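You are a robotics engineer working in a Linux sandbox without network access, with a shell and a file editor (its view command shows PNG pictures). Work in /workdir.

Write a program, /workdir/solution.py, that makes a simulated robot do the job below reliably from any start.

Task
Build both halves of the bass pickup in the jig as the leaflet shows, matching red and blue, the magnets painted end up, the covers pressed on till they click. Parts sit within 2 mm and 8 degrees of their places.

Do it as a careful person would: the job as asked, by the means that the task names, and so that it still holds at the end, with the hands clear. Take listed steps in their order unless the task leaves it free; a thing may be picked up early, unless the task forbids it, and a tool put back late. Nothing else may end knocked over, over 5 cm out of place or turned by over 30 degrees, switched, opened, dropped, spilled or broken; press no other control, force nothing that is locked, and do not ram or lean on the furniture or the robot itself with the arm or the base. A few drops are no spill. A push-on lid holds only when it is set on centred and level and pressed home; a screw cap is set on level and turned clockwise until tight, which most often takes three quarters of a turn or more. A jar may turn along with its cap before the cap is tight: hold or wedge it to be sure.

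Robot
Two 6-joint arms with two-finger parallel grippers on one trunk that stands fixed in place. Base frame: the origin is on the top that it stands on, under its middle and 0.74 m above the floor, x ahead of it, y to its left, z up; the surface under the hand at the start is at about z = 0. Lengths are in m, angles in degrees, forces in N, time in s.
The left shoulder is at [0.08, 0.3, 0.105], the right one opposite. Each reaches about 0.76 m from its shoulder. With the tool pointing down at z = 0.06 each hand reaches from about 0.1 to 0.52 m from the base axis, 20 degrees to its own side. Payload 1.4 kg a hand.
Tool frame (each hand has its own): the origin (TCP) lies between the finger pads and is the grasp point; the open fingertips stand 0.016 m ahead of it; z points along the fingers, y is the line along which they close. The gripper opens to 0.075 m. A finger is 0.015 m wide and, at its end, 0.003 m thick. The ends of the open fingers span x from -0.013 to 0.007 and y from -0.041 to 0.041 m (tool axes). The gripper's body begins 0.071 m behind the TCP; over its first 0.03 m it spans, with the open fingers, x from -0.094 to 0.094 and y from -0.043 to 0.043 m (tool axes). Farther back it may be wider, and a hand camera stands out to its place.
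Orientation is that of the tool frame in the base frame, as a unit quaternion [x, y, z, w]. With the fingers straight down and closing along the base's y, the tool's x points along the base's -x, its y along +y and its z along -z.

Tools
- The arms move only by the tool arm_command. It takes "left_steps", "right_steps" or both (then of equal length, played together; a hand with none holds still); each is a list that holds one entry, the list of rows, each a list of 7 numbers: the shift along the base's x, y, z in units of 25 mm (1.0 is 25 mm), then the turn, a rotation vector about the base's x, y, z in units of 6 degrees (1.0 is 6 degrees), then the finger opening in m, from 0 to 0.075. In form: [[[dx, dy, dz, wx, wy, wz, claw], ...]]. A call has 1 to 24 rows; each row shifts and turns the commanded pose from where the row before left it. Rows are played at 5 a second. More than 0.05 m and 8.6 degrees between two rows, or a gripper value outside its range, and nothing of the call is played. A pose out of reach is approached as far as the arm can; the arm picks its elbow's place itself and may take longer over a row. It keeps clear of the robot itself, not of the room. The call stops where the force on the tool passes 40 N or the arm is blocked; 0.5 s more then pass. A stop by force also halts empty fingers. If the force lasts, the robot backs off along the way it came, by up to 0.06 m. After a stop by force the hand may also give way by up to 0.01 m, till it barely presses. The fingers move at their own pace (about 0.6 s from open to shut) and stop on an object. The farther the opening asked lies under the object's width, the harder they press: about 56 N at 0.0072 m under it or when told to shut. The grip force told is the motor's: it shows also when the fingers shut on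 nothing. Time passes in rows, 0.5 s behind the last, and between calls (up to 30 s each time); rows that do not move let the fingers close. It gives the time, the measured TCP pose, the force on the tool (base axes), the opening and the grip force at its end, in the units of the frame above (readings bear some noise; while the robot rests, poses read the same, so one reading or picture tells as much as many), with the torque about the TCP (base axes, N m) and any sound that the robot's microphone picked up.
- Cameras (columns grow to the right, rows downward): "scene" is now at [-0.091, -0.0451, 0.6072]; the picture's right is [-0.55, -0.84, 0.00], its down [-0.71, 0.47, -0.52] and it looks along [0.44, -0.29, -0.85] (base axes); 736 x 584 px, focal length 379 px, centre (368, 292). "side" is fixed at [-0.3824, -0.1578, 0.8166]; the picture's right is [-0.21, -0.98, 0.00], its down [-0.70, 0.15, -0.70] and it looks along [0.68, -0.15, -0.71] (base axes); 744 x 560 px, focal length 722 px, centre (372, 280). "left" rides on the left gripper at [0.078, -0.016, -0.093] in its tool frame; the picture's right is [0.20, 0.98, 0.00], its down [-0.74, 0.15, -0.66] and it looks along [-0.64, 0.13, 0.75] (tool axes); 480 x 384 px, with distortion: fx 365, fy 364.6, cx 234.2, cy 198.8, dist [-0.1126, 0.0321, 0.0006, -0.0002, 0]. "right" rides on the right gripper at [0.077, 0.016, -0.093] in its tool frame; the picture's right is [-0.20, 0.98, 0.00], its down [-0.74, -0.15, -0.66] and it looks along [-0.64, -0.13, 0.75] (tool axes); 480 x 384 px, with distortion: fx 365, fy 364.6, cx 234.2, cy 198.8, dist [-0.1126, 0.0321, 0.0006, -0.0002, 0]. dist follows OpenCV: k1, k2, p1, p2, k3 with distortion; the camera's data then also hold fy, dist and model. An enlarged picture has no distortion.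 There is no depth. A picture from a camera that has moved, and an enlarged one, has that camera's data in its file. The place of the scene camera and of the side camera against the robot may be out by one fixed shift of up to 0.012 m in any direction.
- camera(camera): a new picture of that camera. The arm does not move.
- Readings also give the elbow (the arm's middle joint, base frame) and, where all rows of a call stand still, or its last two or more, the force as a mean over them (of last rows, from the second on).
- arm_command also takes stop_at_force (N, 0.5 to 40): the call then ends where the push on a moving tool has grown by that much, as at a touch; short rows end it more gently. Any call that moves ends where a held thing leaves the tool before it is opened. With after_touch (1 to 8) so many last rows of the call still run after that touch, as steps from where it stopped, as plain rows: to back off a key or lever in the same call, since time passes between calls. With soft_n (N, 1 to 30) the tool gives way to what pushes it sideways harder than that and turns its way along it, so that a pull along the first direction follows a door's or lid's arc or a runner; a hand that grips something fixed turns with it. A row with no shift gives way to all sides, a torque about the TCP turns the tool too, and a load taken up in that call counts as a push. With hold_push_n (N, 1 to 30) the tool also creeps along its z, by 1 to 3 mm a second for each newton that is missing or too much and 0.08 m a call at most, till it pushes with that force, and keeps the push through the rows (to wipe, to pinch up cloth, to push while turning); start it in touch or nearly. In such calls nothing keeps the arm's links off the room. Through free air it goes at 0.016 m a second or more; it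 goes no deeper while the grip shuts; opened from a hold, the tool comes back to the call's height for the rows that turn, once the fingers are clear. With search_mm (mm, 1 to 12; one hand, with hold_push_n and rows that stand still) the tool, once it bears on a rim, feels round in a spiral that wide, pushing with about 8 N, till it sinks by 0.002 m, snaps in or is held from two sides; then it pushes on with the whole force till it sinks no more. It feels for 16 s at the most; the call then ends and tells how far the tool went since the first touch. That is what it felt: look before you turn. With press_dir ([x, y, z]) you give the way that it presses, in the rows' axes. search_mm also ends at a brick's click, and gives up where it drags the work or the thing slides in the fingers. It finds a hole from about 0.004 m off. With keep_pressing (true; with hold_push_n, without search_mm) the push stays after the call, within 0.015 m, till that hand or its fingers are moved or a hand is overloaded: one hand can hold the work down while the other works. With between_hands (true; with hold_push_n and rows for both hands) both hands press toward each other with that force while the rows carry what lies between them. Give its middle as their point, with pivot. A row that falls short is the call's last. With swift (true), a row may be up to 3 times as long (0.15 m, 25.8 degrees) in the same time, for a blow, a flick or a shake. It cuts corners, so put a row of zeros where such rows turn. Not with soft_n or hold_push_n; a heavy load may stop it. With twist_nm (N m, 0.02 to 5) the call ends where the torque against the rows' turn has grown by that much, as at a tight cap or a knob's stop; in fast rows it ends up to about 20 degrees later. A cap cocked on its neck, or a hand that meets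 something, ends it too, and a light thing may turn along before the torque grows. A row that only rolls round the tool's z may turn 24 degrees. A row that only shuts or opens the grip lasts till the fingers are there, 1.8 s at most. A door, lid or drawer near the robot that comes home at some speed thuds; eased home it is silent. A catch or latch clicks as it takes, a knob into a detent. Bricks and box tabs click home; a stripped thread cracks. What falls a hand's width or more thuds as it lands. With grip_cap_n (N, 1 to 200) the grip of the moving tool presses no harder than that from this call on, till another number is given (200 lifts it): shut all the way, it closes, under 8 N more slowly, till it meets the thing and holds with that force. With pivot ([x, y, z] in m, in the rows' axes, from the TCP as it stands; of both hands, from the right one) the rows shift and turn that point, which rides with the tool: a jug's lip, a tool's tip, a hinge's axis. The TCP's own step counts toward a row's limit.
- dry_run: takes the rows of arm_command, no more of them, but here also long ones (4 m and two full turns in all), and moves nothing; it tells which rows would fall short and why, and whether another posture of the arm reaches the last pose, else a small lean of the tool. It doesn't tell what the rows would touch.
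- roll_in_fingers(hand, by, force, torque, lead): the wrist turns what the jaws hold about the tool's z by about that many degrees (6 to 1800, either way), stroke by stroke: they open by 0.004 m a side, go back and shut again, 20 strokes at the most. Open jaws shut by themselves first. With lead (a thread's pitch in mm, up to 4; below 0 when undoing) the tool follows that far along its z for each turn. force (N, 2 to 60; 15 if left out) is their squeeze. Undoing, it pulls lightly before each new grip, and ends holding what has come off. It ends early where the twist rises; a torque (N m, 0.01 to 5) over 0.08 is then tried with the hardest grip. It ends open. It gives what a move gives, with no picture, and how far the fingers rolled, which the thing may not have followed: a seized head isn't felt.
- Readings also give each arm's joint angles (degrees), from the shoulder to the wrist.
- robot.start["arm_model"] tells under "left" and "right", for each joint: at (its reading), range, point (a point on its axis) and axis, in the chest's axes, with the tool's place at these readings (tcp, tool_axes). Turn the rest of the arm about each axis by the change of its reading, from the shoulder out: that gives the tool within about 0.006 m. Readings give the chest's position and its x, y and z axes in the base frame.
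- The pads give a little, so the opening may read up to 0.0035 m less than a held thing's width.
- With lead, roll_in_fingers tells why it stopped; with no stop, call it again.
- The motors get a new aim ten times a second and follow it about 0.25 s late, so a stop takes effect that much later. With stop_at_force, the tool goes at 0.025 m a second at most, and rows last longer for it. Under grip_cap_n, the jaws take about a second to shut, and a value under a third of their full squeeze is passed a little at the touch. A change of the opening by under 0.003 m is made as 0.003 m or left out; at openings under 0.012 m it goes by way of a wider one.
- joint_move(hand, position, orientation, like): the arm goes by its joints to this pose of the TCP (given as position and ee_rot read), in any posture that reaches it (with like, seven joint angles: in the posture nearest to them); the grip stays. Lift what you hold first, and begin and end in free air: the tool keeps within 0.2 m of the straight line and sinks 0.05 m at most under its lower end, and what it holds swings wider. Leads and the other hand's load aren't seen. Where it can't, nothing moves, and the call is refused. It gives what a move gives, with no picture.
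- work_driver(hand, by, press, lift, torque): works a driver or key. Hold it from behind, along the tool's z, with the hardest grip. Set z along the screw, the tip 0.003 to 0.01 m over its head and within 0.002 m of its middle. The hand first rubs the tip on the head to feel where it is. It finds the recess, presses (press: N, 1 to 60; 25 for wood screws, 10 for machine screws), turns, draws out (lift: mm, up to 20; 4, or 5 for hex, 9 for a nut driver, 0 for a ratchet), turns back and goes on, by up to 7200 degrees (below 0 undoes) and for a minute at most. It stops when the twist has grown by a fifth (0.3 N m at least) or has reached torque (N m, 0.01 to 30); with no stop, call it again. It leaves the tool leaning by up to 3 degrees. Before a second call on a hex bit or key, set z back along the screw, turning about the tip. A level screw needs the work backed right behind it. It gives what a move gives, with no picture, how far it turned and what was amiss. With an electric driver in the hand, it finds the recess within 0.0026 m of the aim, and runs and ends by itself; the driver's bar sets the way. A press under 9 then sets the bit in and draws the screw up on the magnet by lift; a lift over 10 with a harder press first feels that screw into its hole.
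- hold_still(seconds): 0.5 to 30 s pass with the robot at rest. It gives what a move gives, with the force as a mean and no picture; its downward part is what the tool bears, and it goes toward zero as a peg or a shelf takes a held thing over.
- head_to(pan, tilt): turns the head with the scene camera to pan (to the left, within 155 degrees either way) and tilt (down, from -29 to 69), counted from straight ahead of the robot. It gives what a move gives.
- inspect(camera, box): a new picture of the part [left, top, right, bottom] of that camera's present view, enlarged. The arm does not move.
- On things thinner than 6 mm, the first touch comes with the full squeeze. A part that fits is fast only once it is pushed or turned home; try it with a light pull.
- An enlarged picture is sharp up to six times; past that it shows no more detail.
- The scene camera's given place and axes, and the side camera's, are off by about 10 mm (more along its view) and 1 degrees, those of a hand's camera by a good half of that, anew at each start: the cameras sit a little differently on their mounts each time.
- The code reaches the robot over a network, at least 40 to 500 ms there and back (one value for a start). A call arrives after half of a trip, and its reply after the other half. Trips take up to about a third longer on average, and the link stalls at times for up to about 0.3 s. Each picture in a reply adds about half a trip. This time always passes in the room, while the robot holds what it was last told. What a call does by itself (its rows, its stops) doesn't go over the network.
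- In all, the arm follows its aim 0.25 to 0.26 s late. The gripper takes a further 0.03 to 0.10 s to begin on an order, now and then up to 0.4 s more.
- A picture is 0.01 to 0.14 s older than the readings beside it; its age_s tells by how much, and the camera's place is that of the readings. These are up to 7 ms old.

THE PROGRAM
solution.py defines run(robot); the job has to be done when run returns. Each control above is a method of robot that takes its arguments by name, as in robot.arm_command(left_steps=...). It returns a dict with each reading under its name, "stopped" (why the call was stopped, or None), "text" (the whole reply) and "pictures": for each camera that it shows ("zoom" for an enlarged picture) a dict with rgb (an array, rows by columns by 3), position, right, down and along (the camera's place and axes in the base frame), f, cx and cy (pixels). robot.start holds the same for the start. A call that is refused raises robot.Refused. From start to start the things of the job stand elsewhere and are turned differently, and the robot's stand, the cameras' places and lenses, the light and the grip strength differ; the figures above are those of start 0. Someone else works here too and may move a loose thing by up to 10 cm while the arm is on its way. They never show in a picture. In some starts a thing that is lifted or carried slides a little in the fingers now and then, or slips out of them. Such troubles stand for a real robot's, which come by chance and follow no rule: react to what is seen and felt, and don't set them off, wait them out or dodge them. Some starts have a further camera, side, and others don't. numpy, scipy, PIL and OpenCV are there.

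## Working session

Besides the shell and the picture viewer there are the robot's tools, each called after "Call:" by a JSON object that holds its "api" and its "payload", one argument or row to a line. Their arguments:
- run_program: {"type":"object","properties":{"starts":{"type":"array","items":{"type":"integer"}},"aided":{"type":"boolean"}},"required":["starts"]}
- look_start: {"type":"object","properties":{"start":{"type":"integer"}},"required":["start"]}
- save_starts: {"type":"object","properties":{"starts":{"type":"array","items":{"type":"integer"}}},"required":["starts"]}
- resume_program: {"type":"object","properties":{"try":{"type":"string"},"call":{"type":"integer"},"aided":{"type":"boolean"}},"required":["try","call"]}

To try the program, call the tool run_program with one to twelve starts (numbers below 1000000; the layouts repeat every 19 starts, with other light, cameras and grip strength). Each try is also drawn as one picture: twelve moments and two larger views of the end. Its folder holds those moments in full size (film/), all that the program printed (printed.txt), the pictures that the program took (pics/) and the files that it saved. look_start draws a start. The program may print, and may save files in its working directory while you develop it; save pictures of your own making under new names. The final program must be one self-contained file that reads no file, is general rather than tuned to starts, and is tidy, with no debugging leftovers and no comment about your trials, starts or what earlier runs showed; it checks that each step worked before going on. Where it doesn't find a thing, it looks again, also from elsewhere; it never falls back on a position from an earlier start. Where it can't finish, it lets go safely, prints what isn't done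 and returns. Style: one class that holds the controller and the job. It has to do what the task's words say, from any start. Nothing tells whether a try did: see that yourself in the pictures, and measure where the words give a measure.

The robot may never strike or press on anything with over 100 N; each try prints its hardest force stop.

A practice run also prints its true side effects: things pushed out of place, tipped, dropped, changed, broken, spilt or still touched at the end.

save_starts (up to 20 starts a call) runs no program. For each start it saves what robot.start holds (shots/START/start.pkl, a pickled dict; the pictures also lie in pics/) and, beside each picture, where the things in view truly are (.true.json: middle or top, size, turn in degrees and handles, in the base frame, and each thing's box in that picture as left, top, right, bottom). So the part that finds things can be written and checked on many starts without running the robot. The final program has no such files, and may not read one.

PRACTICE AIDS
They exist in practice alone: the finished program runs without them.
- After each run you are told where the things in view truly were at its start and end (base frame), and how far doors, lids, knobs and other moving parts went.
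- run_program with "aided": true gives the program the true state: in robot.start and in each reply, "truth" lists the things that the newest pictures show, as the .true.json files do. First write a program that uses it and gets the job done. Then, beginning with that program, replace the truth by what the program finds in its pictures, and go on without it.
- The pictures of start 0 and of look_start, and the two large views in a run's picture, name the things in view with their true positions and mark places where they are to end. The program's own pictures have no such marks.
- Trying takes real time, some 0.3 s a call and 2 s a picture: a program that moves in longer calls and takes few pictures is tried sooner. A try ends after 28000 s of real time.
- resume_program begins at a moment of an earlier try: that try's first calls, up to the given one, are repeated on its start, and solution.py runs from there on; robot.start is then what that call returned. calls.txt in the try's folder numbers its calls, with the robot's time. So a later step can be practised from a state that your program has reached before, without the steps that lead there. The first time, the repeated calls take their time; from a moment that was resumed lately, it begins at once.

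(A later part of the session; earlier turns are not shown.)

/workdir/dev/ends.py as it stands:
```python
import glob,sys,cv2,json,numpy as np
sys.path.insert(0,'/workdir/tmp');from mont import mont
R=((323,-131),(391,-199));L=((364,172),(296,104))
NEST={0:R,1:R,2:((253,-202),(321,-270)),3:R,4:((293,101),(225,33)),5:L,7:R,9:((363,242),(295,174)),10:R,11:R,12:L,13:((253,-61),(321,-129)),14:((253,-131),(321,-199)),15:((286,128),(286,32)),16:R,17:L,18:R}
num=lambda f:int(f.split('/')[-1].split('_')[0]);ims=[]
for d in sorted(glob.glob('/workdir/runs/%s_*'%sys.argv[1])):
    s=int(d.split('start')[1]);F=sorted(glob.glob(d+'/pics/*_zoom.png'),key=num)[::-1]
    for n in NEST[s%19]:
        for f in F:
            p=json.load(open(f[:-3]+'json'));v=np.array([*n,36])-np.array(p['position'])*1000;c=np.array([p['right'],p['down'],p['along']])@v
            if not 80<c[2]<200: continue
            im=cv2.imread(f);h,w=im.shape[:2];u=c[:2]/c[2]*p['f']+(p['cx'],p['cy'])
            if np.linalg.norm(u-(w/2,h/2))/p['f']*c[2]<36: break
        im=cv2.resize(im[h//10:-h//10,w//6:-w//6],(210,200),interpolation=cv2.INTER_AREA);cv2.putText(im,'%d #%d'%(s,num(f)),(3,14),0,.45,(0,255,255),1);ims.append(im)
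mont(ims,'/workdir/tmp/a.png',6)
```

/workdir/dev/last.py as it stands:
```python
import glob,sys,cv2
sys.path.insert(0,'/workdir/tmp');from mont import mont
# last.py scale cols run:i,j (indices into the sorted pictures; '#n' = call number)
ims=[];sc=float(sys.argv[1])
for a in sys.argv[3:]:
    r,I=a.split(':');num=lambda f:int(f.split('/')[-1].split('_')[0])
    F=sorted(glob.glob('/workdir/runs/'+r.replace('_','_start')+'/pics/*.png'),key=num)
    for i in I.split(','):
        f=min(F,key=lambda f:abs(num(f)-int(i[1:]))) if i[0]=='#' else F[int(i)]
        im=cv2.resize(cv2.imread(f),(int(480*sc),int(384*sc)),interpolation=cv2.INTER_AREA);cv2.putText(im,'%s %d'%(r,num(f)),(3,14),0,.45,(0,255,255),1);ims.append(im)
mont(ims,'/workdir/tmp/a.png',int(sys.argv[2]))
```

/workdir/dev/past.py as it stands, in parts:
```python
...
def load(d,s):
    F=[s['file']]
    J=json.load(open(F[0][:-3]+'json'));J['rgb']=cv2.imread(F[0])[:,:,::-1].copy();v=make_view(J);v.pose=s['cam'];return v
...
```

Call:
{"api": "run_program", "payload": {
  "starts": [1957,1958,1959,1960,1961,1964,1966,1968,1970,1972,1973,1974],
  "aided": false
}}

```text
start 1957: the program ran to its end; ended at 1103 s after 613 calls; force stops 0; side effects: none; picture: runs/049_start1957/film.png
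truly, at the start (base frame, m): base plate middle [0.421, -0.049, 0.004], turned 35.0 degrees; red coil middle [0.226, -0.214, 0.007], turned -162.0 degrees; red magnet middle [0.162, -0.035, 0.009], turned 161.0 degrees; red magnet middle [0.101, -0.073, 0.015], turned -45.0 degrees; red magnet middle [0.192, -0.154, 0.009], turned -77.0 degrees; red magnet middle [0.231, -0.085, 0.009], turned 158.0 degrees; base plate middle [0.436, -0.515, 0.004], turned 118.0 degrees; blue coil middle [0.463, -0.119, 0.007], turned -75.0 degrees; blue magnet middle [0.481, -0.275, 0.009], turned -99.0 degrees; blue magnet middle [0.348, -0.292, 0.009], turned -130.0 degrees; blue magnet middle [0.621, -0.275, 0.009], turned 18.0 degrees; blue magnet middle [0.564, -0.418, 0.009], turned -43.0 degrees; pickup cover middle [0.298, -0.003, 0.006], turned -119.0 degrees; pickup cover middle [0.567, -0.178, 0.006], turned 9.0 degrees; magnet holder middle [0.479, -0.349, 0.006], turned -45.0 degrees; pickup leaflet middle [0.571, 0.041, 0.133], turned -44.0 degrees
truly, at the end (base frame, m): base plate middle [0.324, -0.132, 0.022], turned -45.0 degrees; red coil middle [0.324, -0.132, 0.028], turned 135.0 degrees; red magnet middle [0.327, -0.136, 0.03], turned 120.0 degrees; red magnet middle [0.336, -0.145, 0.03], turned -90.0 degrees; red magnet middle [0.319, -0.128, 0.03], turned -179.0 degrees; red magnet middle [0.311, -0.12, 0.03], turned 120.0 degrees; base plate middle [0.391, -0.199, 0.022], turned 135.0 degrees; blue coil middle [0.391, -0.199, 0.028], turned -45.0 degrees; blue magnet middle [0.387, -0.195, 0.03], turned -147.0 degrees; blue magnet middle [0.379, -0.187, 0.03], turned -180.0 degrees; blue magnet middle [0.395, -0.203, 0.03], turned -31.0 degrees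; blue magnet middle [0.403, -0.211, 0.03], turned -90.0 degrees; pickup cover middle [0.324, -0.132, 0.032], turned 135.0 degrees; pickup cover middle [0.391, -0.199, 0.032], turned -45.0 degrees; magnet holder middle [0.479, -0.349, 0.006], turned -45.0 degrees; magnet holder middle [0.113, -0.085, 0.006], turned -45.0 degrees
Setback: the plate is not in its place
Setback: the right arm stopped: stopped in row 7 (right hand): the held thing left the tool; the commanded pose is now the measured one

start 1958: the program ran to its end; ended at 1148 s after 739 calls; force stops 0; side effects: none; picture: runs/049_start1958/film.png
truly, at the start (base frame, m): base plate middle [0.217, 0.123, 0.004], turned -44.0 degrees; red coil middle [0.249, -0.009, 0.007], turned 46.0 degrees; red magnet middle [0.149, 0.067, 0.009], turned -138.0 degrees; red magnet middle [0.19, 0.002, 0.009], turned 83.0 degrees; red magnet middle [0.306, -0.048, 0.009], turned -127.0 degrees; red magnet middle [0.437, -0.12, 0.009], turned -111.0 degrees; base plate middle [0.351, -0.012, 0.004], turned 42.0 degrees; blue coil middle [0.723, -0.222, 0.007], turned -165.0 degrees; blue magnet middle [0.451, -0.157, 0.009], turned -50.0 degrees; blue magnet middle [0.471, -0.39, 0.015], turned -19.0 degrees; blue magnet middle [0.503, -0.401, 0.015], turned -19.0 degrees; blue magnet middle [0.601, -0.345, 0.009], turned 167.0 degrees; pickup cover middle [0.194, -0.209, 0.006], turned -98.0 degrees; pickup cover middle [0.546, -0.274, 0.006], turned 105.0 degrees; magnet holder middle [0.487, -0.396, 0.006], turned -19.0 degrees; pickup leaflet middle [0.565, 0.063, 0.133], turned -47.0 degrees
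truly, at the end (base frame, m): base plate middle [0.392, -0.199, 0.022], turned 135.0 degrees; red coil middle [0.323, -0.131, 0.028], turned -45.0 degrees; red magnet middle [0.335, -0.143, 0.03], turned 179.0 degrees; red magnet middle [0.327, -0.135, 0.03], turned 26.0 degrees; red magnet middle [0.311, -0.119, 0.03], turned -180.0 degrees; red magnet middle [0.319, -0.127, 0.03], turned 27.0 degrees; base plate middle [0.324, -0.131, 0.022], turned -45.0 degrees; blue coil middle [0.391, -0.199, 0.028], turned 134.0 degrees; blue magnet middle [0.379, -0.186, 0.03], turned -91.0 degrees; blue magnet middle [0.388, -0.195, 0.03], turned 120.0 degrees; blue magnet middle [0.396, -0.203, 0.03], turned 121.0 degrees; blue magnet middle [0.403, -0.211, 0.03], turned 121.0 degrees; pickup cover middle [0.324, -0.131, 0.032], turned 135.0 degrees; pickup cover middle [0.392, -0.199, 0.032], turned -46.0 degrees; magnet holder middle [0.487, -0.396, 0.006], turned -19.0 degrees
Setback: the plate would not go in
Setback: the right arm stopped: stopped in row 5 (right hand): the held thing left the tool; the commanded pose is now the measured one

start 1959: the program ran to its end; ended at 835 s after 567 calls; force stops 0; side effects: none; picture: runs/049_start1959/film.png
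truly, at the start (base frame, m): base plate middle [0.236, -0.354, 0.004], turned 60.0 degrees; red coil middle [0.41, -0.23, 0.007], turned -46.0 degrees; red magnet middle [0.105, -0.032, 0.009], turned -127.0 degrees; red magnet middle [0.191, 0.045, 0.009], turned -122.0 degrees; red magnet middle [0.221, -0.13, 0.009], turned -176.0 degrees; red magnet middle [0.335, -0.098, 0.009], turned 123.0 degrees; base plate middle [0.363, -0.434, 0.004], turned 86.0 degrees; blue coil middle [0.523, -0.532, 0.007], turned -123.0 degrees; blue magnet middle [0.397, -0.271, 0.009], turned -13.0 degrees; blue magnet middle [0.421, -0.363, 0.015], turned -22.0 degrees; blue magnet middle [0.547, -0.423, 0.009], turned 99.0 degrees; blue magnet middle [0.597, -0.485, 0.009], turned -87.0 degrees; pickup cover middle [0.171, -0.069, 0.006], turned -3.0 degrees; pickup cover middle [0.483, -0.286, 0.006], turned 32.0 degrees; pickup leaflet middle [0.477, -0.042, 0.133], turned -45.0 degrees; magnet holder middle [0.436, -0.369, 0.006], turned -22.0 degrees
truly, at the end (base frame, m): base plate middle [0.253, -0.202, 0.022], turned -45.0 degrees; red coil middle [0.253, -0.202, 0.028], turned -45.0 degrees; red magnet middle [0.256, -0.206, 0.03], turned -180.0 degrees; red magnet middle [0.264, -0.214, 0.03], turned -162.0 degrees; red magnet middle [0.24, -0.19, 0.03], turned 141.0 degrees; red magnet middle [0.248, -0.197, 0.03], turned -94.0 degrees; base plate middle [0.321, -0.27, 0.022], turned 135.0 degrees; blue coil middle [0.32, -0.27, 0.028], turned 135.0 degrees; blue magnet middle [0.308, -0.258, 0.03], turned -57.0 degrees; blue magnet middle [0.316, -0.266, 0.03], turned -65.0 degrees; blue magnet middle [0.324, -0.274, 0.03], turned -105.0 degrees; blue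 magnet middle [0.332, -0.283, 0.03], turned -131.0 degrees; pickup cover middle [0.253, -0.202, 0.032], turned -45.0 degrees; pickup cover middle [0.321, -0.27, 0.032], turned -45.0 degrees; magnet holder middle [0.437, -0.369, 0.006], turned -22.0 degrees; pickup leaflet middle [0.477, -0.042, 0.133], turned -45.0 degrees
Setback: the plate is not in its place
Setback: the magnet is not where it was

start 1960: the program ran to its end; ended at 675 s after 502 calls; force stops 0; side effects: none; picture: runs/049_start1960/film.png
truly, at the start (base frame, m): base plate middle [0.396, -0.047, 0.004], turned 120.0 degrees; red coil middle [0.151, -0.162, 0.007], turned -30.0 degrees; red magnet middle [0.283, 0.073, 0.009], turned -166.0 degrees; red magnet middle [0.154, -0.04, 0.015], turned -42.0 degrees; red magnet middle [0.231, -0.031, 0.009], turned -52.0 degrees; red magnet middle [0.321, -0.025, 0.009], turned -50.0 degrees; base plate middle [0.616, -0.362, 0.004], turned 106.0 degrees; blue coil middle [0.51, -0.195, 0.007], turned 25.0 degrees; blue magnet middle [0.447, -0.129, 0.009], turned 136.0 degrees; blue magnet middle [0.463, -0.243, 0.009], turned -10.0 degrees; blue magnet middle [0.415, -0.419, 0.009], turned 86.0 degrees; blue magnet middle [0.485, -0.287, 0.009], turned 149.0 degrees; pickup cover middle [0.249, -0.219, 0.006], turned 82.0 degrees; pickup cover middle [0.296, -0.295, 0.006], turned -22.0 degrees; magnet holder middle [0.479, -0.349, 0.006], turned -45.0 degrees; pickup leaflet middle [0.629, -0.033, 0.133], turned -53.0 degrees
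truly, at the end (base frame, m): base plate middle [0.323, -0.131, 0.022], turned 135.0 degrees; red coil middle [0.323, -0.131, 0.028], turned -45.0 degrees; red magnet middle [0.335, -0.143, 0.03], turned -29.0 degrees; red magnet middle [0.327, -0.135, 0.03], turned -89.0 degrees; red magnet middle [0.319, -0.127, 0.03], turned -85.0 degrees; red magnet middle [0.31, -0.119, 0.03], turned -87.0 degrees; base plate middle [0.392, -0.199, 0.022], turned -45.0 degrees; blue coil middle [0.392, -0.199, 0.028], turned -44.0 degrees; blue magnet middle [0.379, -0.187, 0.03], turned 90.0 degrees; blue magnet middle [0.387, -0.195, 0.03], turned 119.0 degrees; blue magnet middle [0.404, -0.211, 0.03], turned 32.0 degrees; blue magnet middle [0.395, -0.203, 0.03], turned 106.0 degrees; pickup cover middle [0.323, -0.131, 0.032], turned -45.0 degrees; pickup cover middle [0.392, -0.199, 0.032], turned -45.0 degrees; magnet holder middle [0.479, -0.349, 0.006], turned -45.0 degrees; magnet holder middle [0.166, -0.052, 0.006], turned -42.0 degrees

start 1961: the program ran to its end; ended at 1233 s after 777 calls; force stops 0; side effects: none; picture: runs/049_start1961/film.png
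truly, at the start (base frame, m): base plate middle [0.626, 0.249, 0.004], turned 6.0 degrees; red coil middle [0.521, 0.173, 0.007], turned 56.0 degrees; red magnet middle [0.342, 0.339, 0.009], turned 136.0 degrees; red magnet middle [0.396, 0.236, 0.015], turned -133.0 degrees; red magnet middle [0.373, 0.212, 0.015], turned -133.0 degrees; red magnet middle [0.179, 0.285, 0.009], turned 104.0 degrees; base plate middle [0.399, 0.062, 0.004], turned -18.0 degrees; blue coil middle [0.142, 0.144, 0.007], turned -3.0 degrees; blue magnet middle [0.11, 0.086, 0.009], turned -157.0 degrees; blue magnet middle [0.232, -0.089, 0.015], turned -163.0 degrees; blue magnet middle [0.199, -0.099, 0.015], turned -163.0 degrees; blue magnet middle [-0.056, 0.057, 0.009], turned -155.0 degrees; pickup cover middle [0.331, -0.034, 0.006], turned 176.0 degrees; pickup cover middle [0.236, 0.249, 0.006], turned -7.0 degrees; magnet holder middle [0.385, 0.224, 0.006], turned -133.0 degrees; magnet holder middle [0.216, -0.094, 0.006], turned -163.0 degrees
truly, at the end (base frame, m): base plate middle [0.293, 0.1, 0.022], turned 45.0 degrees; red coil middle [0.293, 0.1, 0.028], turned -135.0 degrees; red magnet middle [0.289, 0.095, 0.03], turned 0.0 degrees; red magnet middle [0.281, 0.087, 0.03], turned -62.0 degrees; red magnet middle [0.306, 0.112, 0.03], turned -93.0 degrees; red magnet middle [0.298, 0.104, 0.03], turned -28.0 degrees; base plate middle [0.225, 0.033, 0.022], turned -135.0 degrees; blue coil middle [0.225, 0.033, 0.028], turned -135.0 degrees; blue magnet middle [0.237, 0.045, 0.03], turned -118.0 degrees; blue magnet middle [0.229, 0.037, 0.03], turned -120.0 degrees; blue magnet middle [0.221, 0.029, 0.03], turned -120.0 degrees; blue magnet middle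 [0.212, 0.021, 0.03], turned -115.0 degrees; pickup cover middle [0.293, 0.1, 0.032], turned 45.0 degrees; pickup cover middle [0.225, 0.033, 0.032], turned -136.0 degrees; magnet holder middle [0.388, 0.228, 0.006], turned -133.0 degrees; magnet holder middle [0.215, -0.094, 0.006], turned -163.0 degrees
Setback: the plate is not where it was
Setback: the left arm stopped: stopped in row 8 (left hand): the held thing left the tool; the commanded pose is now the measured one
Setback: the plate is not in its place
Setback: the left arm stopped: stopped in row 6 (left hand): the held thing left the tool; the commanded pose is now the measured one
Setback: the fallen magnet is not where it was
Setback: there is no room to set the fallen magnet down

start 1964: the program ran to its end; ended at 798 s after 568 calls; force stops 0; side effects: none; picture: runs/049_start1964/film.png
truly, at the start (base frame, m): base plate middle [0.235, 0.176, 0.004], turned -132.0 degrees; red coil middle [0.379, -0.005, 0.007], turned 15.0 degrees; red magnet middle [0.094, 0.094, 0.009], turned -2.0 degrees; red magnet middle [0.146, -0.028, 0.015], turned -32.0 degrees; red magnet middle [0.175, -0.046, 0.015], turned -32.0 degrees; red magnet middle [0.417, -0.061, 0.009], turned -169.0 degrees; base plate middle [0.478, -0.095, 0.004], turned -19.0 degrees; blue coil middle [0.248, -0.26, 0.007], turned -140.0 degrees; blue magnet middle [0.384, -0.273, 0.009], turned 31.0 degrees; blue magnet middle [0.434, -0.354, 0.015], turned -57.0 degrees; blue magnet middle [0.627, -0.335, 0.009], turned 15.0 degrees; blue magnet middle [0.61, -0.402, 0.009], turned -133.0 degrees; pickup cover middle [0.22, -0.189, 0.006], turned -122.0 degrees; pickup cover middle [0.562, -0.19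, 0.006], turned 169.0 degrees; magnet holder middle [0.443, -0.368, 0.006], turned -57.0 degrees; pickup leaflet middle [0.559, 0.079, 0.133], turned -49.0 degrees
truly, at the end (base frame, m): base plate middle [0.392, -0.199, 0.022], turned 135.0 degrees; red coil middle [0.323, -0.131, 0.028], turned -45.0 degrees; red magnet middle [0.335, -0.144, 0.03], turned -46.0 degrees; red magnet middle [0.327, -0.135, 0.03], turned -77.0 degrees; red magnet middle [0.319, -0.128, 0.03], turned -84.0 degrees; red magnet middle [0.31, -0.119, 0.03], turned -30.0 degrees; base plate middle [0.323, -0.131, 0.022], turned -45.0 degrees; blue coil middle [0.392, -0.199, 0.028], turned 135.0 degrees; blue magnet middle [0.38, -0.187, 0.03], turned 169.0 degrees; blue magnet middle [0.388, -0.195, 0.03], turned 64.0 degrees; blue magnet middle [0.396, -0.203, 0.03], turned -30.0 degrees; blue magnet middle [0.405, -0.212, 0.03], turned -180.0 degrees; pickup cover middle [0.323, -0.131, 0.032], turned 135.0 degrees; pickup cover middle [0.392, -0.199, 0.032], turned 135.0 degrees; magnet holder middle [0.443, -0.368, 0.006], turned -57.0 degrees

start 1966: the program ran to its end; ended at 958 s after 592 calls; force stops 0; side effects: none; picture: runs/049_start1966/film.png
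truly, at the start (base frame, m): base plate middle [0.343, 0.091, 0.004], turned 150.0 degrees; red coil middle [0.474, 0.229, 0.007], turned 39.0 degrees; red magnet middle [0.499, 0.319, 0.009], turned -69.0 degrees; red magnet middle [0.566, 0.345, 0.009], turned 80.0 degrees; red magnet middle [0.429, 0.373, 0.015], turned -136.0 degrees; red magnet middle [0.257, 0.387, 0.009], turned -151.0 degrees; base plate middle [0.236, 0.059, 0.004], turned -127.0 degrees; blue coil middle [0.437, 0.138, 0.007], turned -160.0 degrees; blue magnet middle [0.23, 0.239, 0.009], turned -154.0 degrees; blue magnet middle [0.239, 0.053, 0.012], turned 98.0 degrees; blue magnet middle [0.108, 0.188, 0.015], turned -119.0 degrees; blue magnet middle [0.05, 0.085, 0.009], turned 170.0 degrees; pickup cover middle [0.293, 0.486, 0.006], turned -147.0 degrees; pickup cover middle [0.263, -0.013, 0.006], turned -175.0 degrees; magnet holder middle [0.441, 0.385, 0.006], turned -136.0 degrees; pickup leaflet middle [0.554, 0.029, 0.133], turned -132.0 degrees
truly, at the end (base frame, m): base plate middle [0.363, 0.242, 0.022], turned -135.0 degrees; red coil middle [0.362, 0.242, 0.028], turned 45.0 degrees; red magnet middle [0.366, 0.246, 0.03], turned -30.0 degrees; red magnet middle [0.35, 0.229, 0.03], turned 120.0 degrees; red magnet middle [0.375, 0.254, 0.03], turned 86.0 degrees; red magnet middle [0.358, 0.238, 0.03], turned -106.0 degrees; base plate middle [0.295, 0.174, 0.022], turned 45.0 degrees; blue coil middle [0.295, 0.174, 0.028], turned -135.0 degrees; blue magnet middle [0.307, 0.186, 0.03], turned 60.0 degrees; blue magnet middle [0.29, 0.17, 0.03], turned 145.0 degrees; blue magnet middle [0.299, 0.178, 0.03], turned 105.0 degrees; blue magnet middle [0.282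, 0.162, 0.03], turned 30.0 degrees; pickup cover middle [0.363, 0.242, 0.032], turned -135.0 degrees; pickup cover middle [0.295, 0.174, 0.032], turned -135.0 degrees; magnet holder middle [0.116, 0.203, 0.006], turned -119.0 degrees; magnet holder middle [0.441, 0.385, 0.006], turned -136.0 degrees

start 1968: the program ran to its end; ended at 954 s after 551 calls; force stops 0; side effects: none; picture: runs/049_start1968/film.png
truly, at the start (base frame, m): base plate middle [0.189, 0.101, 0.004], turned -71.0 degrees; red coil middle [0.161, -0.294, 0.007], turned -119.0 degrees; red magnet middle [0.234, 0.026, 0.009], turned -69.0 degrees; red magnet middle [0.206, 0.018, 0.009], turned -145.0 degrees; red magnet middle [0.228, -0.038, 0.009], turned 117.0 degrees; red magnet middle [0.425, -0.012, 0.009], turned -143.0 degrees; base plate middle [0.456, -0.138, 0.004], turned -46.0 degrees; blue coil middle [0.469, -0.045, 0.007], turned -54.0 degrees; blue magnet middle [0.497, -0.088, 0.009], turned 128.0 degrees; blue magnet middle [0.475, -0.277, 0.009], turned 27.0 degrees; blue magnet middle [0.533, -0.332, 0.009], turned -79.0 degrees; blue magnet middle [0.61, -0.343, 0.009], turned 103.0 degrees; pickup cover middle [0.288, -0.01, 0.006], turned -42.0 degrees; pickup cover middle [0.385, -0.059, 0.006], turned 93.0 degrees; magnet holder middle [0.479, -0.349, 0.006], turned -45.0 degrees; magnet holder middle [0.175, -0.045, 0.006], turned -45.0 degrees
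truly, at the end (base frame, m): base plate middle [0.391, -0.199, 0.022], turned 135.0 degrees; red coil middle [0.323, -0.131, 0.028], turned 136.0 degrees; red magnet middle [0.327, -0.136, 0.03], turned -129.0 degrees; red magnet middle [0.336, -0.143, 0.03], turned 175.0 degrees; red magnet middle [0.311, -0.119, 0.03], turned 72.0 degrees; red magnet middle [0.319, -0.127, 0.03], turned 3.0 degrees; base plate middle [0.323, -0.131, 0.022], turned 135.0 degrees; blue coil middle [0.391, -0.199, 0.028], turned 135.0 degrees; blue magnet middle [0.387, -0.195, 0.03], turned 90.0 degrees; blue magnet middle [0.379, -0.187, 0.03], turned -19.0 degrees; blue magnet middle [0.395, -0.203, 0.03], turned 62.0 degrees; blue magnet middle [0.404, -0.211, 0.03], turned 60.0 degrees; pickup cover middle [0.391, -0.199, 0.032], turned 136.0 degrees; pickup cover middle [0.323, -0.131, 0.032], turned -44.0 degrees; magnet holder middle [0.479, -0.349, 0.006], turned -45.0 degrees; magnet holder middle [0.175, -0.045, 0.006], turned -45.0 degrees
Setback: the plate is not in its place

start 1970: the program ran to its end; ended at 904 s after 607 calls; force stops 0; side effects: none; picture: runs/049_start1970/film.png
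truly, at the start (base frame, m): base plate middle [0.257, 0.151, 0.004], turned 158.0 degrees; red coil middle [0.012, -0.119, 0.007], turned 172.0 degrees; red magnet middle [-0.019, 0.095, 0.009], turned 39.0 degrees; red magnet middle [0.18, 0.238, 0.009], turned -37.0 degrees; red magnet middle [0.134, -0.093, 0.009], turned 60.0 degrees; red magnet middle [0.101, -0.107, 0.009], turned -130.0 degrees; base plate middle [0.606, -0.301, 0.004], turned 59.0 degrees; blue coil middle [0.422, -0.052, 0.007], turned -57.0 degrees; blue magnet middle [0.232, -0.217, 0.009], turned 4.0 degrees; blue magnet middle [0.352, -0.284, 0.015], turned -31.0 degrees; blue magnet middle [0.485, -0.228, 0.009], turned -129.0 degrees; blue magnet middle [0.483, -0.347, 0.009], turned -36.0 degrees; pickup cover middle [0.345, -0.018, 0.006], turned -115.0 degrees; pickup cover middle [0.44, -0.154, 0.006], turned 150.0 degrees; magnet holder middle [0.367, -0.292, 0.006], turned -31.0 degrees; pickup leaflet middle [0.568, 0.018, 0.133], turned -46.0 degrees
truly, at the end (base frame, m): base plate middle [0.253, -0.061, 0.022], turned -45.0 degrees; red coil middle [0.253, -0.061, 0.028], turned -45.0 degrees; red magnet middle [0.256, -0.065, 0.03], turned -7.0 degrees; red magnet middle [0.265, -0.073, 0.03], turned 100.0 degrees; red magnet middle [0.24, -0.048, 0.03], turned 19.0 degrees; red magnet middle [0.248, -0.057, 0.03], turned -175.0 degrees; base plate middle [0.32, -0.129, 0.022], turned -45.0 degrees; blue coil middle [0.32, -0.129, 0.028], turned -45.0 degrees; blue magnet middle [0.308, -0.116, 0.03], turned -30.0 degrees; blue magnet middle [0.316, -0.125, 0.03], turned -83.0 degrees; blue magnet middle [0.324, -0.133, 0.03], turned 1.0 degrees; blue magnet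 middle [0.332, -0.141, 0.03], turned 98.0 degrees; pickup cover middle [0.253, -0.061, 0.032], turned -45.0 degrees; pickup cover middle [0.32, -0.129, 0.032], turned 135.0 degrees; magnet holder middle [0.367, -0.292, 0.006], turned -31.0 degrees
Setback: the cover is not where it was

start 1972: the program ran to its end; ended at 830 s after 497 calls; force stops 0; side effects: none; picture: runs/049_start1972/film.png
truly, at the start (base frame, m): base plate middle [0.43, -0.002, 0.004], turned 179.0 degrees; red coil middle [0.116, 0.055, 0.007], turned -173.0 degrees; red magnet middle [0.339, 0.431, 0.009], turned 79.0 degrees; red magnet middle [0.315, 0.345, 0.009], turned 68.0 degrees; red magnet middle [0.171, 0.275, 0.009], turned 54.0 degrees; red magnet middle [0.422, 0.094, 0.009], turned -175.0 degrees; base plate middle [0.366, -0.229, 0.004], turned -54.0 degrees; blue coil middle [0.116, -0.13, 0.007], turned 60.0 degrees; blue magnet middle [0.358, 0.029, 0.009], turned 124.0 degrees; blue magnet middle [0.164, -0.09, 0.009], turned -49.0 degrees; blue magnet middle [0.249, -0.177, 0.015], turned -95.0 degrees; blue magnet middle [0.175, -0.126, 0.009], turned 157.0 degrees; pickup cover middle [0.33, 0.231, 0.006], turned -65.0 degrees; pickup cover middle [0.424, -0.081, 0.006], turned 135.0 degrees; magnet holder middle [0.242, 0.295, 0.006], turned -90.0 degrees; magnet holder middle [0.25, -0.16, 0.006], turned -95.0 degrees
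truly, at the end (base frame, m): base plate middle [0.286, 0.128, 0.022], turned 90.0 degrees; red coil middle [0.286, 0.129, 0.028], turned 90.0 degrees; red magnet middle [0.286, 0.112, 0.03], turned -13.0 degrees; red magnet middle [0.286, 0.123, 0.03], turned -18.0 degrees; red magnet middle [0.286, 0.135, 0.03], turned -45.0 degrees; red magnet middle [0.286, 0.146, 0.03], turned -80.0 degrees; base plate middle [0.286, 0.032, 0.022], turned -90.0 degrees; blue coil middle [0.287, 0.033, 0.028], turned 90.0 degrees; blue magnet middle [0.287, 0.05, 0.03], turned 40.0 degrees; blue magnet middle [0.287, 0.039, 0.03], turned 48.0 degrees; blue magnet middle [0.287, 0.016, 0.03], turned -4.0 degrees; blue magnet middle [0.287, 0.027, 0.03], turned 77.0 degrees; pickup cover middle [0.286, 0.128, 0.032], turned -90.0 degrees; pickup cover middle [0.286, 0.032, 0.032], turned 90.0 degrees; magnet holder middle [0.242, 0.295, 0.006], turned -90.0 degrees; magnet holder middle [0.25, -0.16, 0.006], turned -95.0 degrees

start 1973: the program ran to its end; ended at 1516 s after 791 calls; force stops 0; side effects: none; picture: runs/049_start1973/film.png
truly, at the start (base frame, m): base plate middle [0.316, 0.138, 0.004], turned -165.0 degrees; red coil middle [0.25, -0.301, 0.007], turned -31.0 degrees; red magnet middle [0.173, 0.021, 0.009], turned -121.0 degrees; red magnet middle [0.154, -0.042, 0.015], turned -49.0 degrees; red magnet middle [0.258, -0.05, 0.009], turned 27.0 degrees; red magnet middle [0.364, -0.08, 0.009], turned 93.0 degrees; base plate middle [0.735, -0.313, 0.004], turned -12.0 degrees; blue coil middle [0.517, -0.258, 0.007], turned 54.0 degrees; blue magnet middle [0.568, -0.213, 0.009], turned -178.0 degrees; blue magnet middle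 [0.489, -0.406, 0.015], turned -37.0 degrees; blue magnet middle [0.662, -0.219, 0.009], turned 58.0 degrees; pickup cover middle [0.426, -0.034, 0.006], turned 5.0 degrees; pickup cover middle [0.338, -0.367, 0.006], turned -97.0 degrees; magnet holder middle [0.476, -0.396, 0.006], turned -37.0 degrees; magnet holder middle [0.165, -0.055, 0.006], turned -49.0 degrees; pickup leaflet middle [0.601, 0.018, 0.133], turned -46.0 degrees
truly, at the end (base frame, m): base plate middle [0.324, -0.132, 0.022], turned 135.0 degrees; red coil middle [0.25, -0.301, 0.007], turned -31.0 degrees; red magnet middle [0.173, 0.021, 0.009], turned -121.0 degrees; red magnet middle [0.154, -0.042, 0.015], turned -49.0 degrees; red magnet middle [0.258, -0.05, 0.009], turned 27.0 degrees; red magnet middle [0.364, -0.08, 0.009], turned 93.0 degrees; base plate middle [0.751, -0.298, 0.004], turned -29.0 degrees; blue coil middle [0.517, -0.258, 0.007], turned 54.0 degrees; blue magnet middle [0.301, -0.215, 0.009], turned -149.0 degrees; blue magnet middle [0.568, -0.213, 0.009], turned -178.0 degrees; blue magnet middle [0.489, -0.406, 0.015], turned -37.0 degrees; blue magnet middle [0.662, -0.219, 0.009], turned 58.0 degrees; pickup cover middle [0.426, -0.034, 0.006], turned 5.0 degrees; pickup cover middle [0.338, -0.367, 0.006], turned -97.0 degrees; magnet holder middle [0.476, -0.396, 0.006], turned -37.0 degrees; magnet holder middle [0.165, -0.055, 0.006], turned -49.0 degrees
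Setback: the fingers missed the plate
Setback: the fingers missed the plate
Setback: the plate is out of the hands' reach
Setback: the plate is out of the hands' reach
Setback: the plate is not where it was
Setback: the plate is not where it was
Setback: the plate is not where it was
Setback: the plate is out of the hands' reach
Setback: the plate is not where it was
Setback: the plate is out of the hands' reach
Setback: the plate is out of the hands' reach
Setback: the plate is not where it was
Setback: the plate is not where it was
Setback: the plate is out of the hands' reach
Setback: the plate is not where it was
Setback: the plate is not where it was
Setback: the plate is not where it was
Setback: the plate is out of the hands' reach
Setback: the plate is not where it was
Setback: the plate is not where it was
Setback: the plate is out of the hands' reach
Setback: the plate is not where it was
Setback: the plate is not where it was
Setback: the plate is not where it was
Setback: the plate is out of the hands' reach
Not done, because there were too many setbacks. Still to go in: 1 plate(s), 2 coil(s), 8 magnet(s), 2 cover(s).

start 1974: the program ran to its end; ended at 860 s after 623 calls; force stops 0; side effects: none; picture: runs/049_start1974/film.png
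truly, at the start (base frame, m): base plate middle [0.543, 0.326, 0.004], turned 32.0 degrees; red coil middle [0.379, 0.39, 0.007], turned -39.0 degrees; red magnet middle [0.564, 0.417, 0.009], turned -55.0 degrees; red magnet middle [0.568, 0.271, 0.009], turned -75.0 degrees; red magnet middle [0.505, 0.124, 0.009], turned 54.0 degrees; red magnet middle [0.419, 0.13, 0.009], turned 101.0 degrees; base plate middle [0.164, -0.089, 0.004], turned -94.0 degrees; blue coil middle [0.082, 0.08, 0.007], turned 166.0 degrees; blue magnet middle [0.221, 0.055, 0.009], turned -37.0 degrees; blue magnet middle [0.164, 0.19, 0.015], turned -129.0 degrees; blue magnet middle [0.142, 0.164, 0.015], turned -129.0 degrees; blue magnet middle [0.04, -0.102, 0.009], turned 64.0 degrees; pickup cover middle [0.497, 0.182, 0.006], turned -147.0 degrees; pickup cover middle [0.37, 0.012, 0.006], turned -110.0 degrees; magnet holder middle [0.45, 0.32, 0.006], turned -135.0 degrees; pickup leaflet middle [0.509, -0.094, 0.133], turned -129.0 degrees
truly, at the end (base frame, m): base plate middle [0.363, 0.171, 0.022], turned 45.0 degrees; red coil middle [0.364, 0.17, 0.028], turned 45.0 degrees; red magnet middle [0.351, 0.158, 0.03], turned -9.0 degrees; red magnet middle [0.359, 0.166, 0.03], turned -31.0 degrees; red magnet middle [0.368, 0.174, 0.03], turned -91.0 degrees; red magnet middle [0.376, 0.182, 0.03], turned 150.0 degrees; base plate middle [0.295, 0.103, 0.022], turned 45.0 degrees; blue coil middle [0.295, 0.104, 0.028], turned -135.0 degrees; blue magnet middle [0.308, 0.116, 0.03], turned 5.0 degrees; blue magnet middle [0.3, 0.107, 0.03], turned -90.0 degrees; blue magnet middle [0.292, 0.1, 0.03], turned 173.0 degrees; blue magnet middle [0.283, 0.091, 0.03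], turned -69.0 degrees; pickup cover middle [0.363, 0.171, 0.032], turned -135.0 degrees; pickup cover middle [0.295, 0.103, 0.032], turned 45.0 degrees; magnet holder middle [0.153, 0.177, 0.006], turned -129.0 degrees; magnet holder middle [0.45, 0.32, 0.006], turned -135.0 degrees
Setback: the left arm stopped: stopped in row 17 (left hand): the held thing left the tool; the commanded pose is now the measured one
```

```bash
cd /workdir; python3 dev/ends.py 049; cp tmp/a.png tmp/b.png; python3 - <<'E'
import glob,json
F=sorted(glob.glob('runs/049_start1973/pics/*.png'),key=lambda f:int(f.split('/')[-1].split('_')[0]))
for f in F[:75]:
    J=json.load(open(f[:-3]+'json'))
    if J['position'][2]<.5 and J['position'][0]>.5: print(f.split('/')[-1][:-4],[round(x*1000) for x in J['position']],[round(x,2) for x in J['along']])
E
```

```text
081_right [550, -250, 76] [0.94, -0.33, -0.08]
082_zoom [550, -250, 76] [0.94, -0.33, -0.08]
088_zoom [590, -266, 40] [0.94, -0.34, -0.11]
106_right [546, -257, 76] [0.94, -0.34, -0.1]
107_zoom [546, -257, 76] [0.94, -0.34, -0.1]
111_right [539, -265, 75] [0.97, -0.21, -0.1]
112_zoom [539, -265, 75] [0.97, -0.21, -0.1]
115_zoom [587, -267, 38] [0.97, -0.21, -0.1]
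132_right [542, -264, 77] [0.97, -0.2, -0.11]
133_zoom [542, -263, 77] [0.97, -0.2, -0.11]
137_right [555, -243, 68] [0.96, -0.28, -0.05]
138_zoom [555, -243, 68] [0.96, -0.28, -0.05]
141_right [552, -239, 69] [0.96, -0.29, -0.04]
142_zoom [552, -238, 69] [0.96, -0.29, -0.04]
```

View /workdir/tmp/b.png

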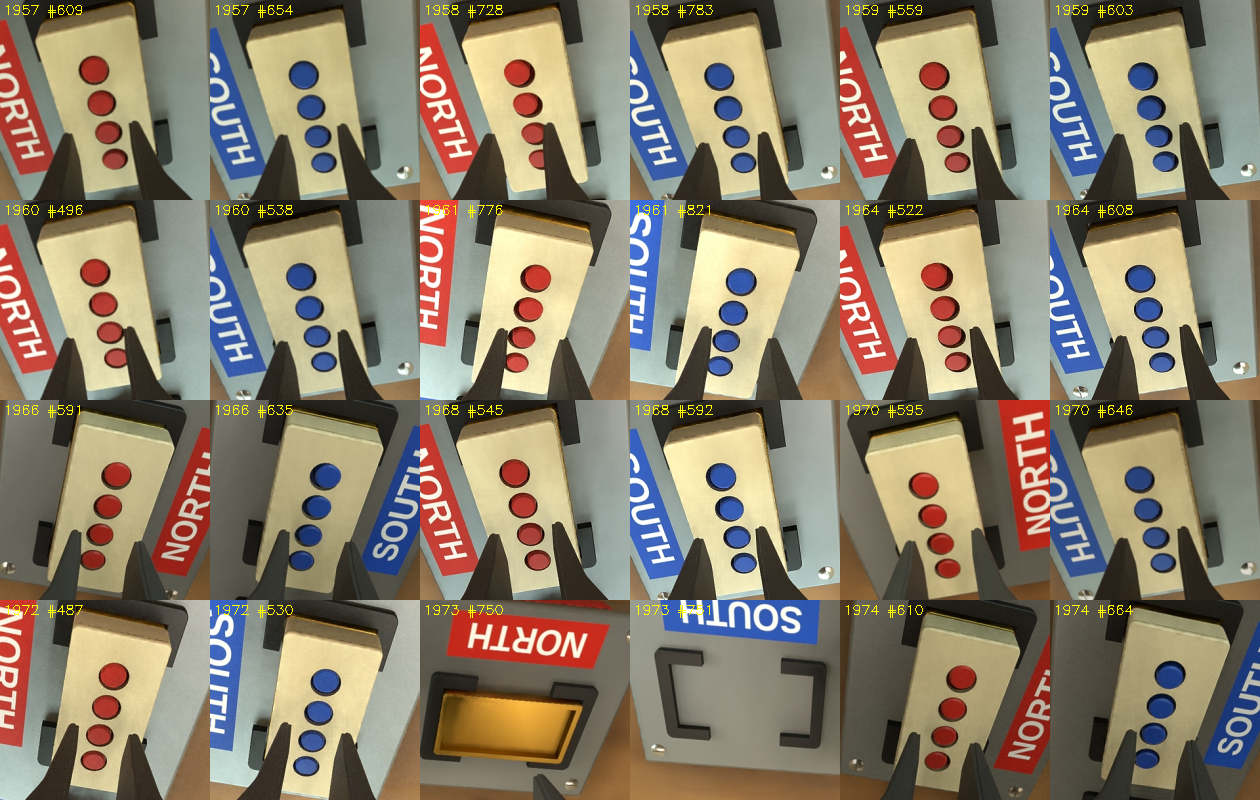

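```bash
cd /workdir && python3 dev/last.py 0.9 3 '049_1973:#82,#88,#107,#112,#115,#133'; ls runs/049_start1973; sed -n '60,100p' runs/049_start1973/calls.txt | tr '\n' ';'
```

```text
calls.txt
film
film.png
pics
printed.txt
solution.py
60 89.3 s arm_command;61 91.0 s arm_command;62 91.2 s inspect;63 92.5 s arm_command;64 95.0 s arm_command;65 95.2 s inspect;66 96.7 s dry_run;67 101.1 s arm_command;68 101.3 s camera;69 101.6 s inspect;70 103.0 s dry_run;71 106.6 s arm_command;72 109.7 s arm_command;73 109.9 s inspect;74 113.5 s arm_command;75 116.4 s arm_command;76 118.8 s arm_command;77 121.3 s arm_command;78 123.8 s arm_command;79 126.3 s arm_command;80 129.2 s arm_command;81 130.8 s hold_still;82 131.7 s joint_move;83 133.0 s arm_command;84 135.7 s arm_command;85 137.3 s dry_run;86 139.3 s arm_command;87 139.5 s camera;88 140.4 s inspect;89 145.2 s dry_run;90 147.9 s arm_command;91 148.1 s camera;92 149.4 s inspect;93 151.0 s dry_run;94 153.7 s arm_command;95 153.9 s inspect;96 156.8 s arm_command;97 158.5 s arm_command;98 160.1 s arm_command;99 161.6 s arm_command;100 163.1 s arm_command;
```

View /workdir/tmp/a.png

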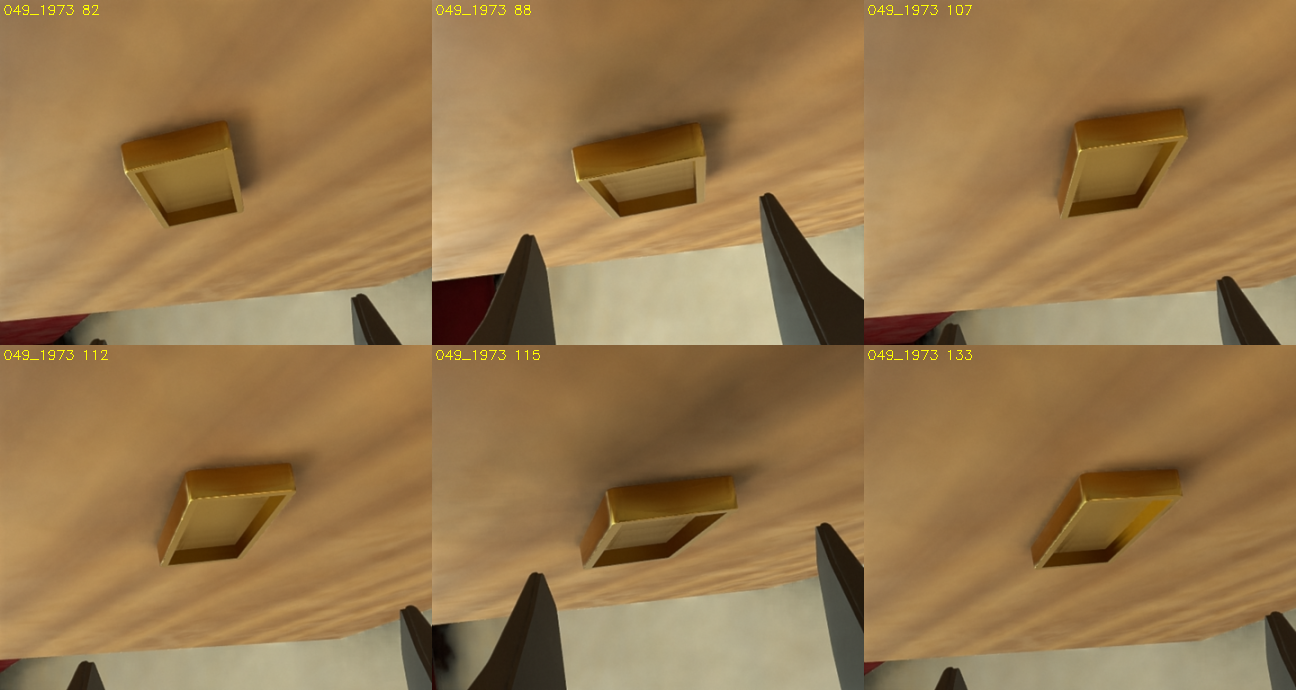

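```bash
cd /workdir && cmp solution.py tmp/solution_049.py && echo "identical to validated version" && wc -l solution.py && python3 -m py_compile solution.py && echo compiled && echo "--- file/truth use:" && grep -nE "open\(|imwrite|imread|pickle|truth|np\.save|np\.load|os\.|sys\." solution.py; echo "--- classes/top-level defs:"; grep -nE "^(class|def|import|from) " solution.py; echo "--- comments about trials:"; grep -niE "#.*(start [0-9]|trial|earlier run|debug|todo)" solution.py; echo "--- prints:"; grep -n "print(" solution.py
```

```text
identical to validated version
1951 solution.py
compiled
--- file/truth use:
--- classes/top-level defs:
6:import heapq
7:import re
8:from contextlib import suppress
9:from itertools import islice, product
10:from types import SimpleNamespace
12:import cv2
13:import numpy as np
14:from scipy.optimize import least_squares
15:from scipy.spatial import ConvexHull
16:from scipy.spatial.transform import Rotation
26:def pose(x=0.0, y=0.0, z=0.0, rx=0.0, ry=0.0, rz=0.0):
34:def coordinates(frame):
44:def apply(frame, points):
48:def raised(frame, height):
52:def heading(frame):
56:def levelled(frame, height=None):
60:def lean(frame):
65:def apart(frame, other):
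70:def at_height(eye, point, height):
75:def wrap(angle, period=2 * np.pi):
79:def box(half_x, half_y, low, high):
83:def planes(corners):
88:def outside(body, points):
93:def hidden(points, bodies, eye=np.zeros(3), margin=0.5):
116:def make_view(picture):
129:def project(view, points):
141:def rays(view, pixels):
148:def on_plane(view, pixels, height):
154:def in_picture(view, pixels, border=4):
158:def sample(image, pixels):
163:def line_edge(start, end, count, colour=ANY, reach=np.inf):
169:def circle_edge(x, radius, z, colour, count=24, reach=np.inf):
175:def rectangle_edge(a, b, z, colour, corner=0.0, spacing=2.0, reach=np.inf):
182:def moved(edges, frame):
186:def facing(edges, eye):
192:def silhouette(top_edges, foot, eye):
199:def find_edges(view, edges, reach):
219:def fit_edges(view, model, guess, spread, reaches, blockers=(), anchor=None):
258:def fit_around(view, model, guess, spread, reaches, blockers=()):
290:def jig_edges(eye, colour=None):
305:def plate_edges(eye, colour=None):
311:def coil_edges(eye, colour, holes=DARK):
317:def cover_edges(eye, colour=None):
323:def magnet_edges(eye, colour, foot=1.6, bare_reach=0.5):
340:def fallen_magnet_edges(eye, colour):
344:def fallen_coil_edges(eye, colour):
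349:def holder_edges(eye, colour=None):
354:def leaflet_edges(eye, colour=None):
362:def make_thing(kind, colour, frame, trust=2.0):
366:def sort_of(thing):
371:def edges_of(thing):
375:def corners_of(thing):
380:def body_of(thing, frame=np.eye(4)):
384:def bracket_bodies(jig=np.eye(4)):
389:def finger_edges(eye, gap):
402:def finger_bodies(gap):
409:def hand_balls(gap, camera):
420:def part_balls(kind):
441:def make_arm(start, name):
460:def links(arm, angles):
471:def tool_pose(arm, angles):
475:def jacobian(arm, frames, point):
482:def solve(arm, goal, angles, margin=5 * DEG):
500:def motor_angles(arm, reply):
513:def fit_arm(arm, jig):
528:def gear_play(lead):
535:def posture_for(arm, goal):
545:def postures_round(angles, leeway):
551:def is_parked(arm):
555:def straight_path(arm, angles, goal):
566:def withdrawn(tool, height):
571:def rising_path(arm, angles, height):
581:def level_path(arm, angles, goal):
594:def arm_balls(arm, angles):
602:def carried(balls, frame):
606:def balls_at(arm, angles, gap):
611:def clearance(balls, obstacles):
616:def column(foot, head, radius):
622:def trunk_bodies(origin, arms):
631:def grown(body, margin):
646:def colour_map(view):
677:def patches(chart, shade, half_length, half_width, height):
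697:def spot_jig(view, parts):
710:def spot_leaflet(view):
727:def fit_thing(view, thing, spread, doubt, blockers, rounds=2):
749:def hole_is_empty(view, mouth, blockers):
762:def is_uncovered(view, coil):
768:def rests_on(point, support, margin=3):
772:def stood(eye, point, height, supports, kind, margin=3):
786:def paint_near(view, point, colour):
794:def tumbles(view, thing, supports, dropped):
819:def likeness(view, magnet, colour, shifts):
838:def metal_on(view, coil, blockers):
848:def outline_guesses(view, ground, blockers):
863:def metal_guesses(view, metal):
870:def fit_stray(view, ground, blockers):
883:def spot_strays(view, colour, blockers, things):
900:def fit_loose(view, thing, doubt, blockers, supports, dropped, sure=True):
924:def spot_things(view, blockers, known, fixed, lost):
965:def make_grasps(tips, tilt, width, use, cost):
978:def grasps(thing):
1012:def side_steps(rounds):
1018:def under_camera(arm, tool):
1023:def eased(arm):
1034:def seat_pose(seat, jig):
1039:def turned_like(kind, frame, other):
1047:class Setback(Exception):
1051:class Failure(Exception):
1055:class PickupBuilder:
1950:def run(robot):
--- comments about trials:
--- prints:
1853:                print(f"Setback: {setback}")
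1941:            print(f"Not done, because {failure}. Still to go in: {', '.join(missing)}.")
1947:            print("The hands could not be taken clear.")
```

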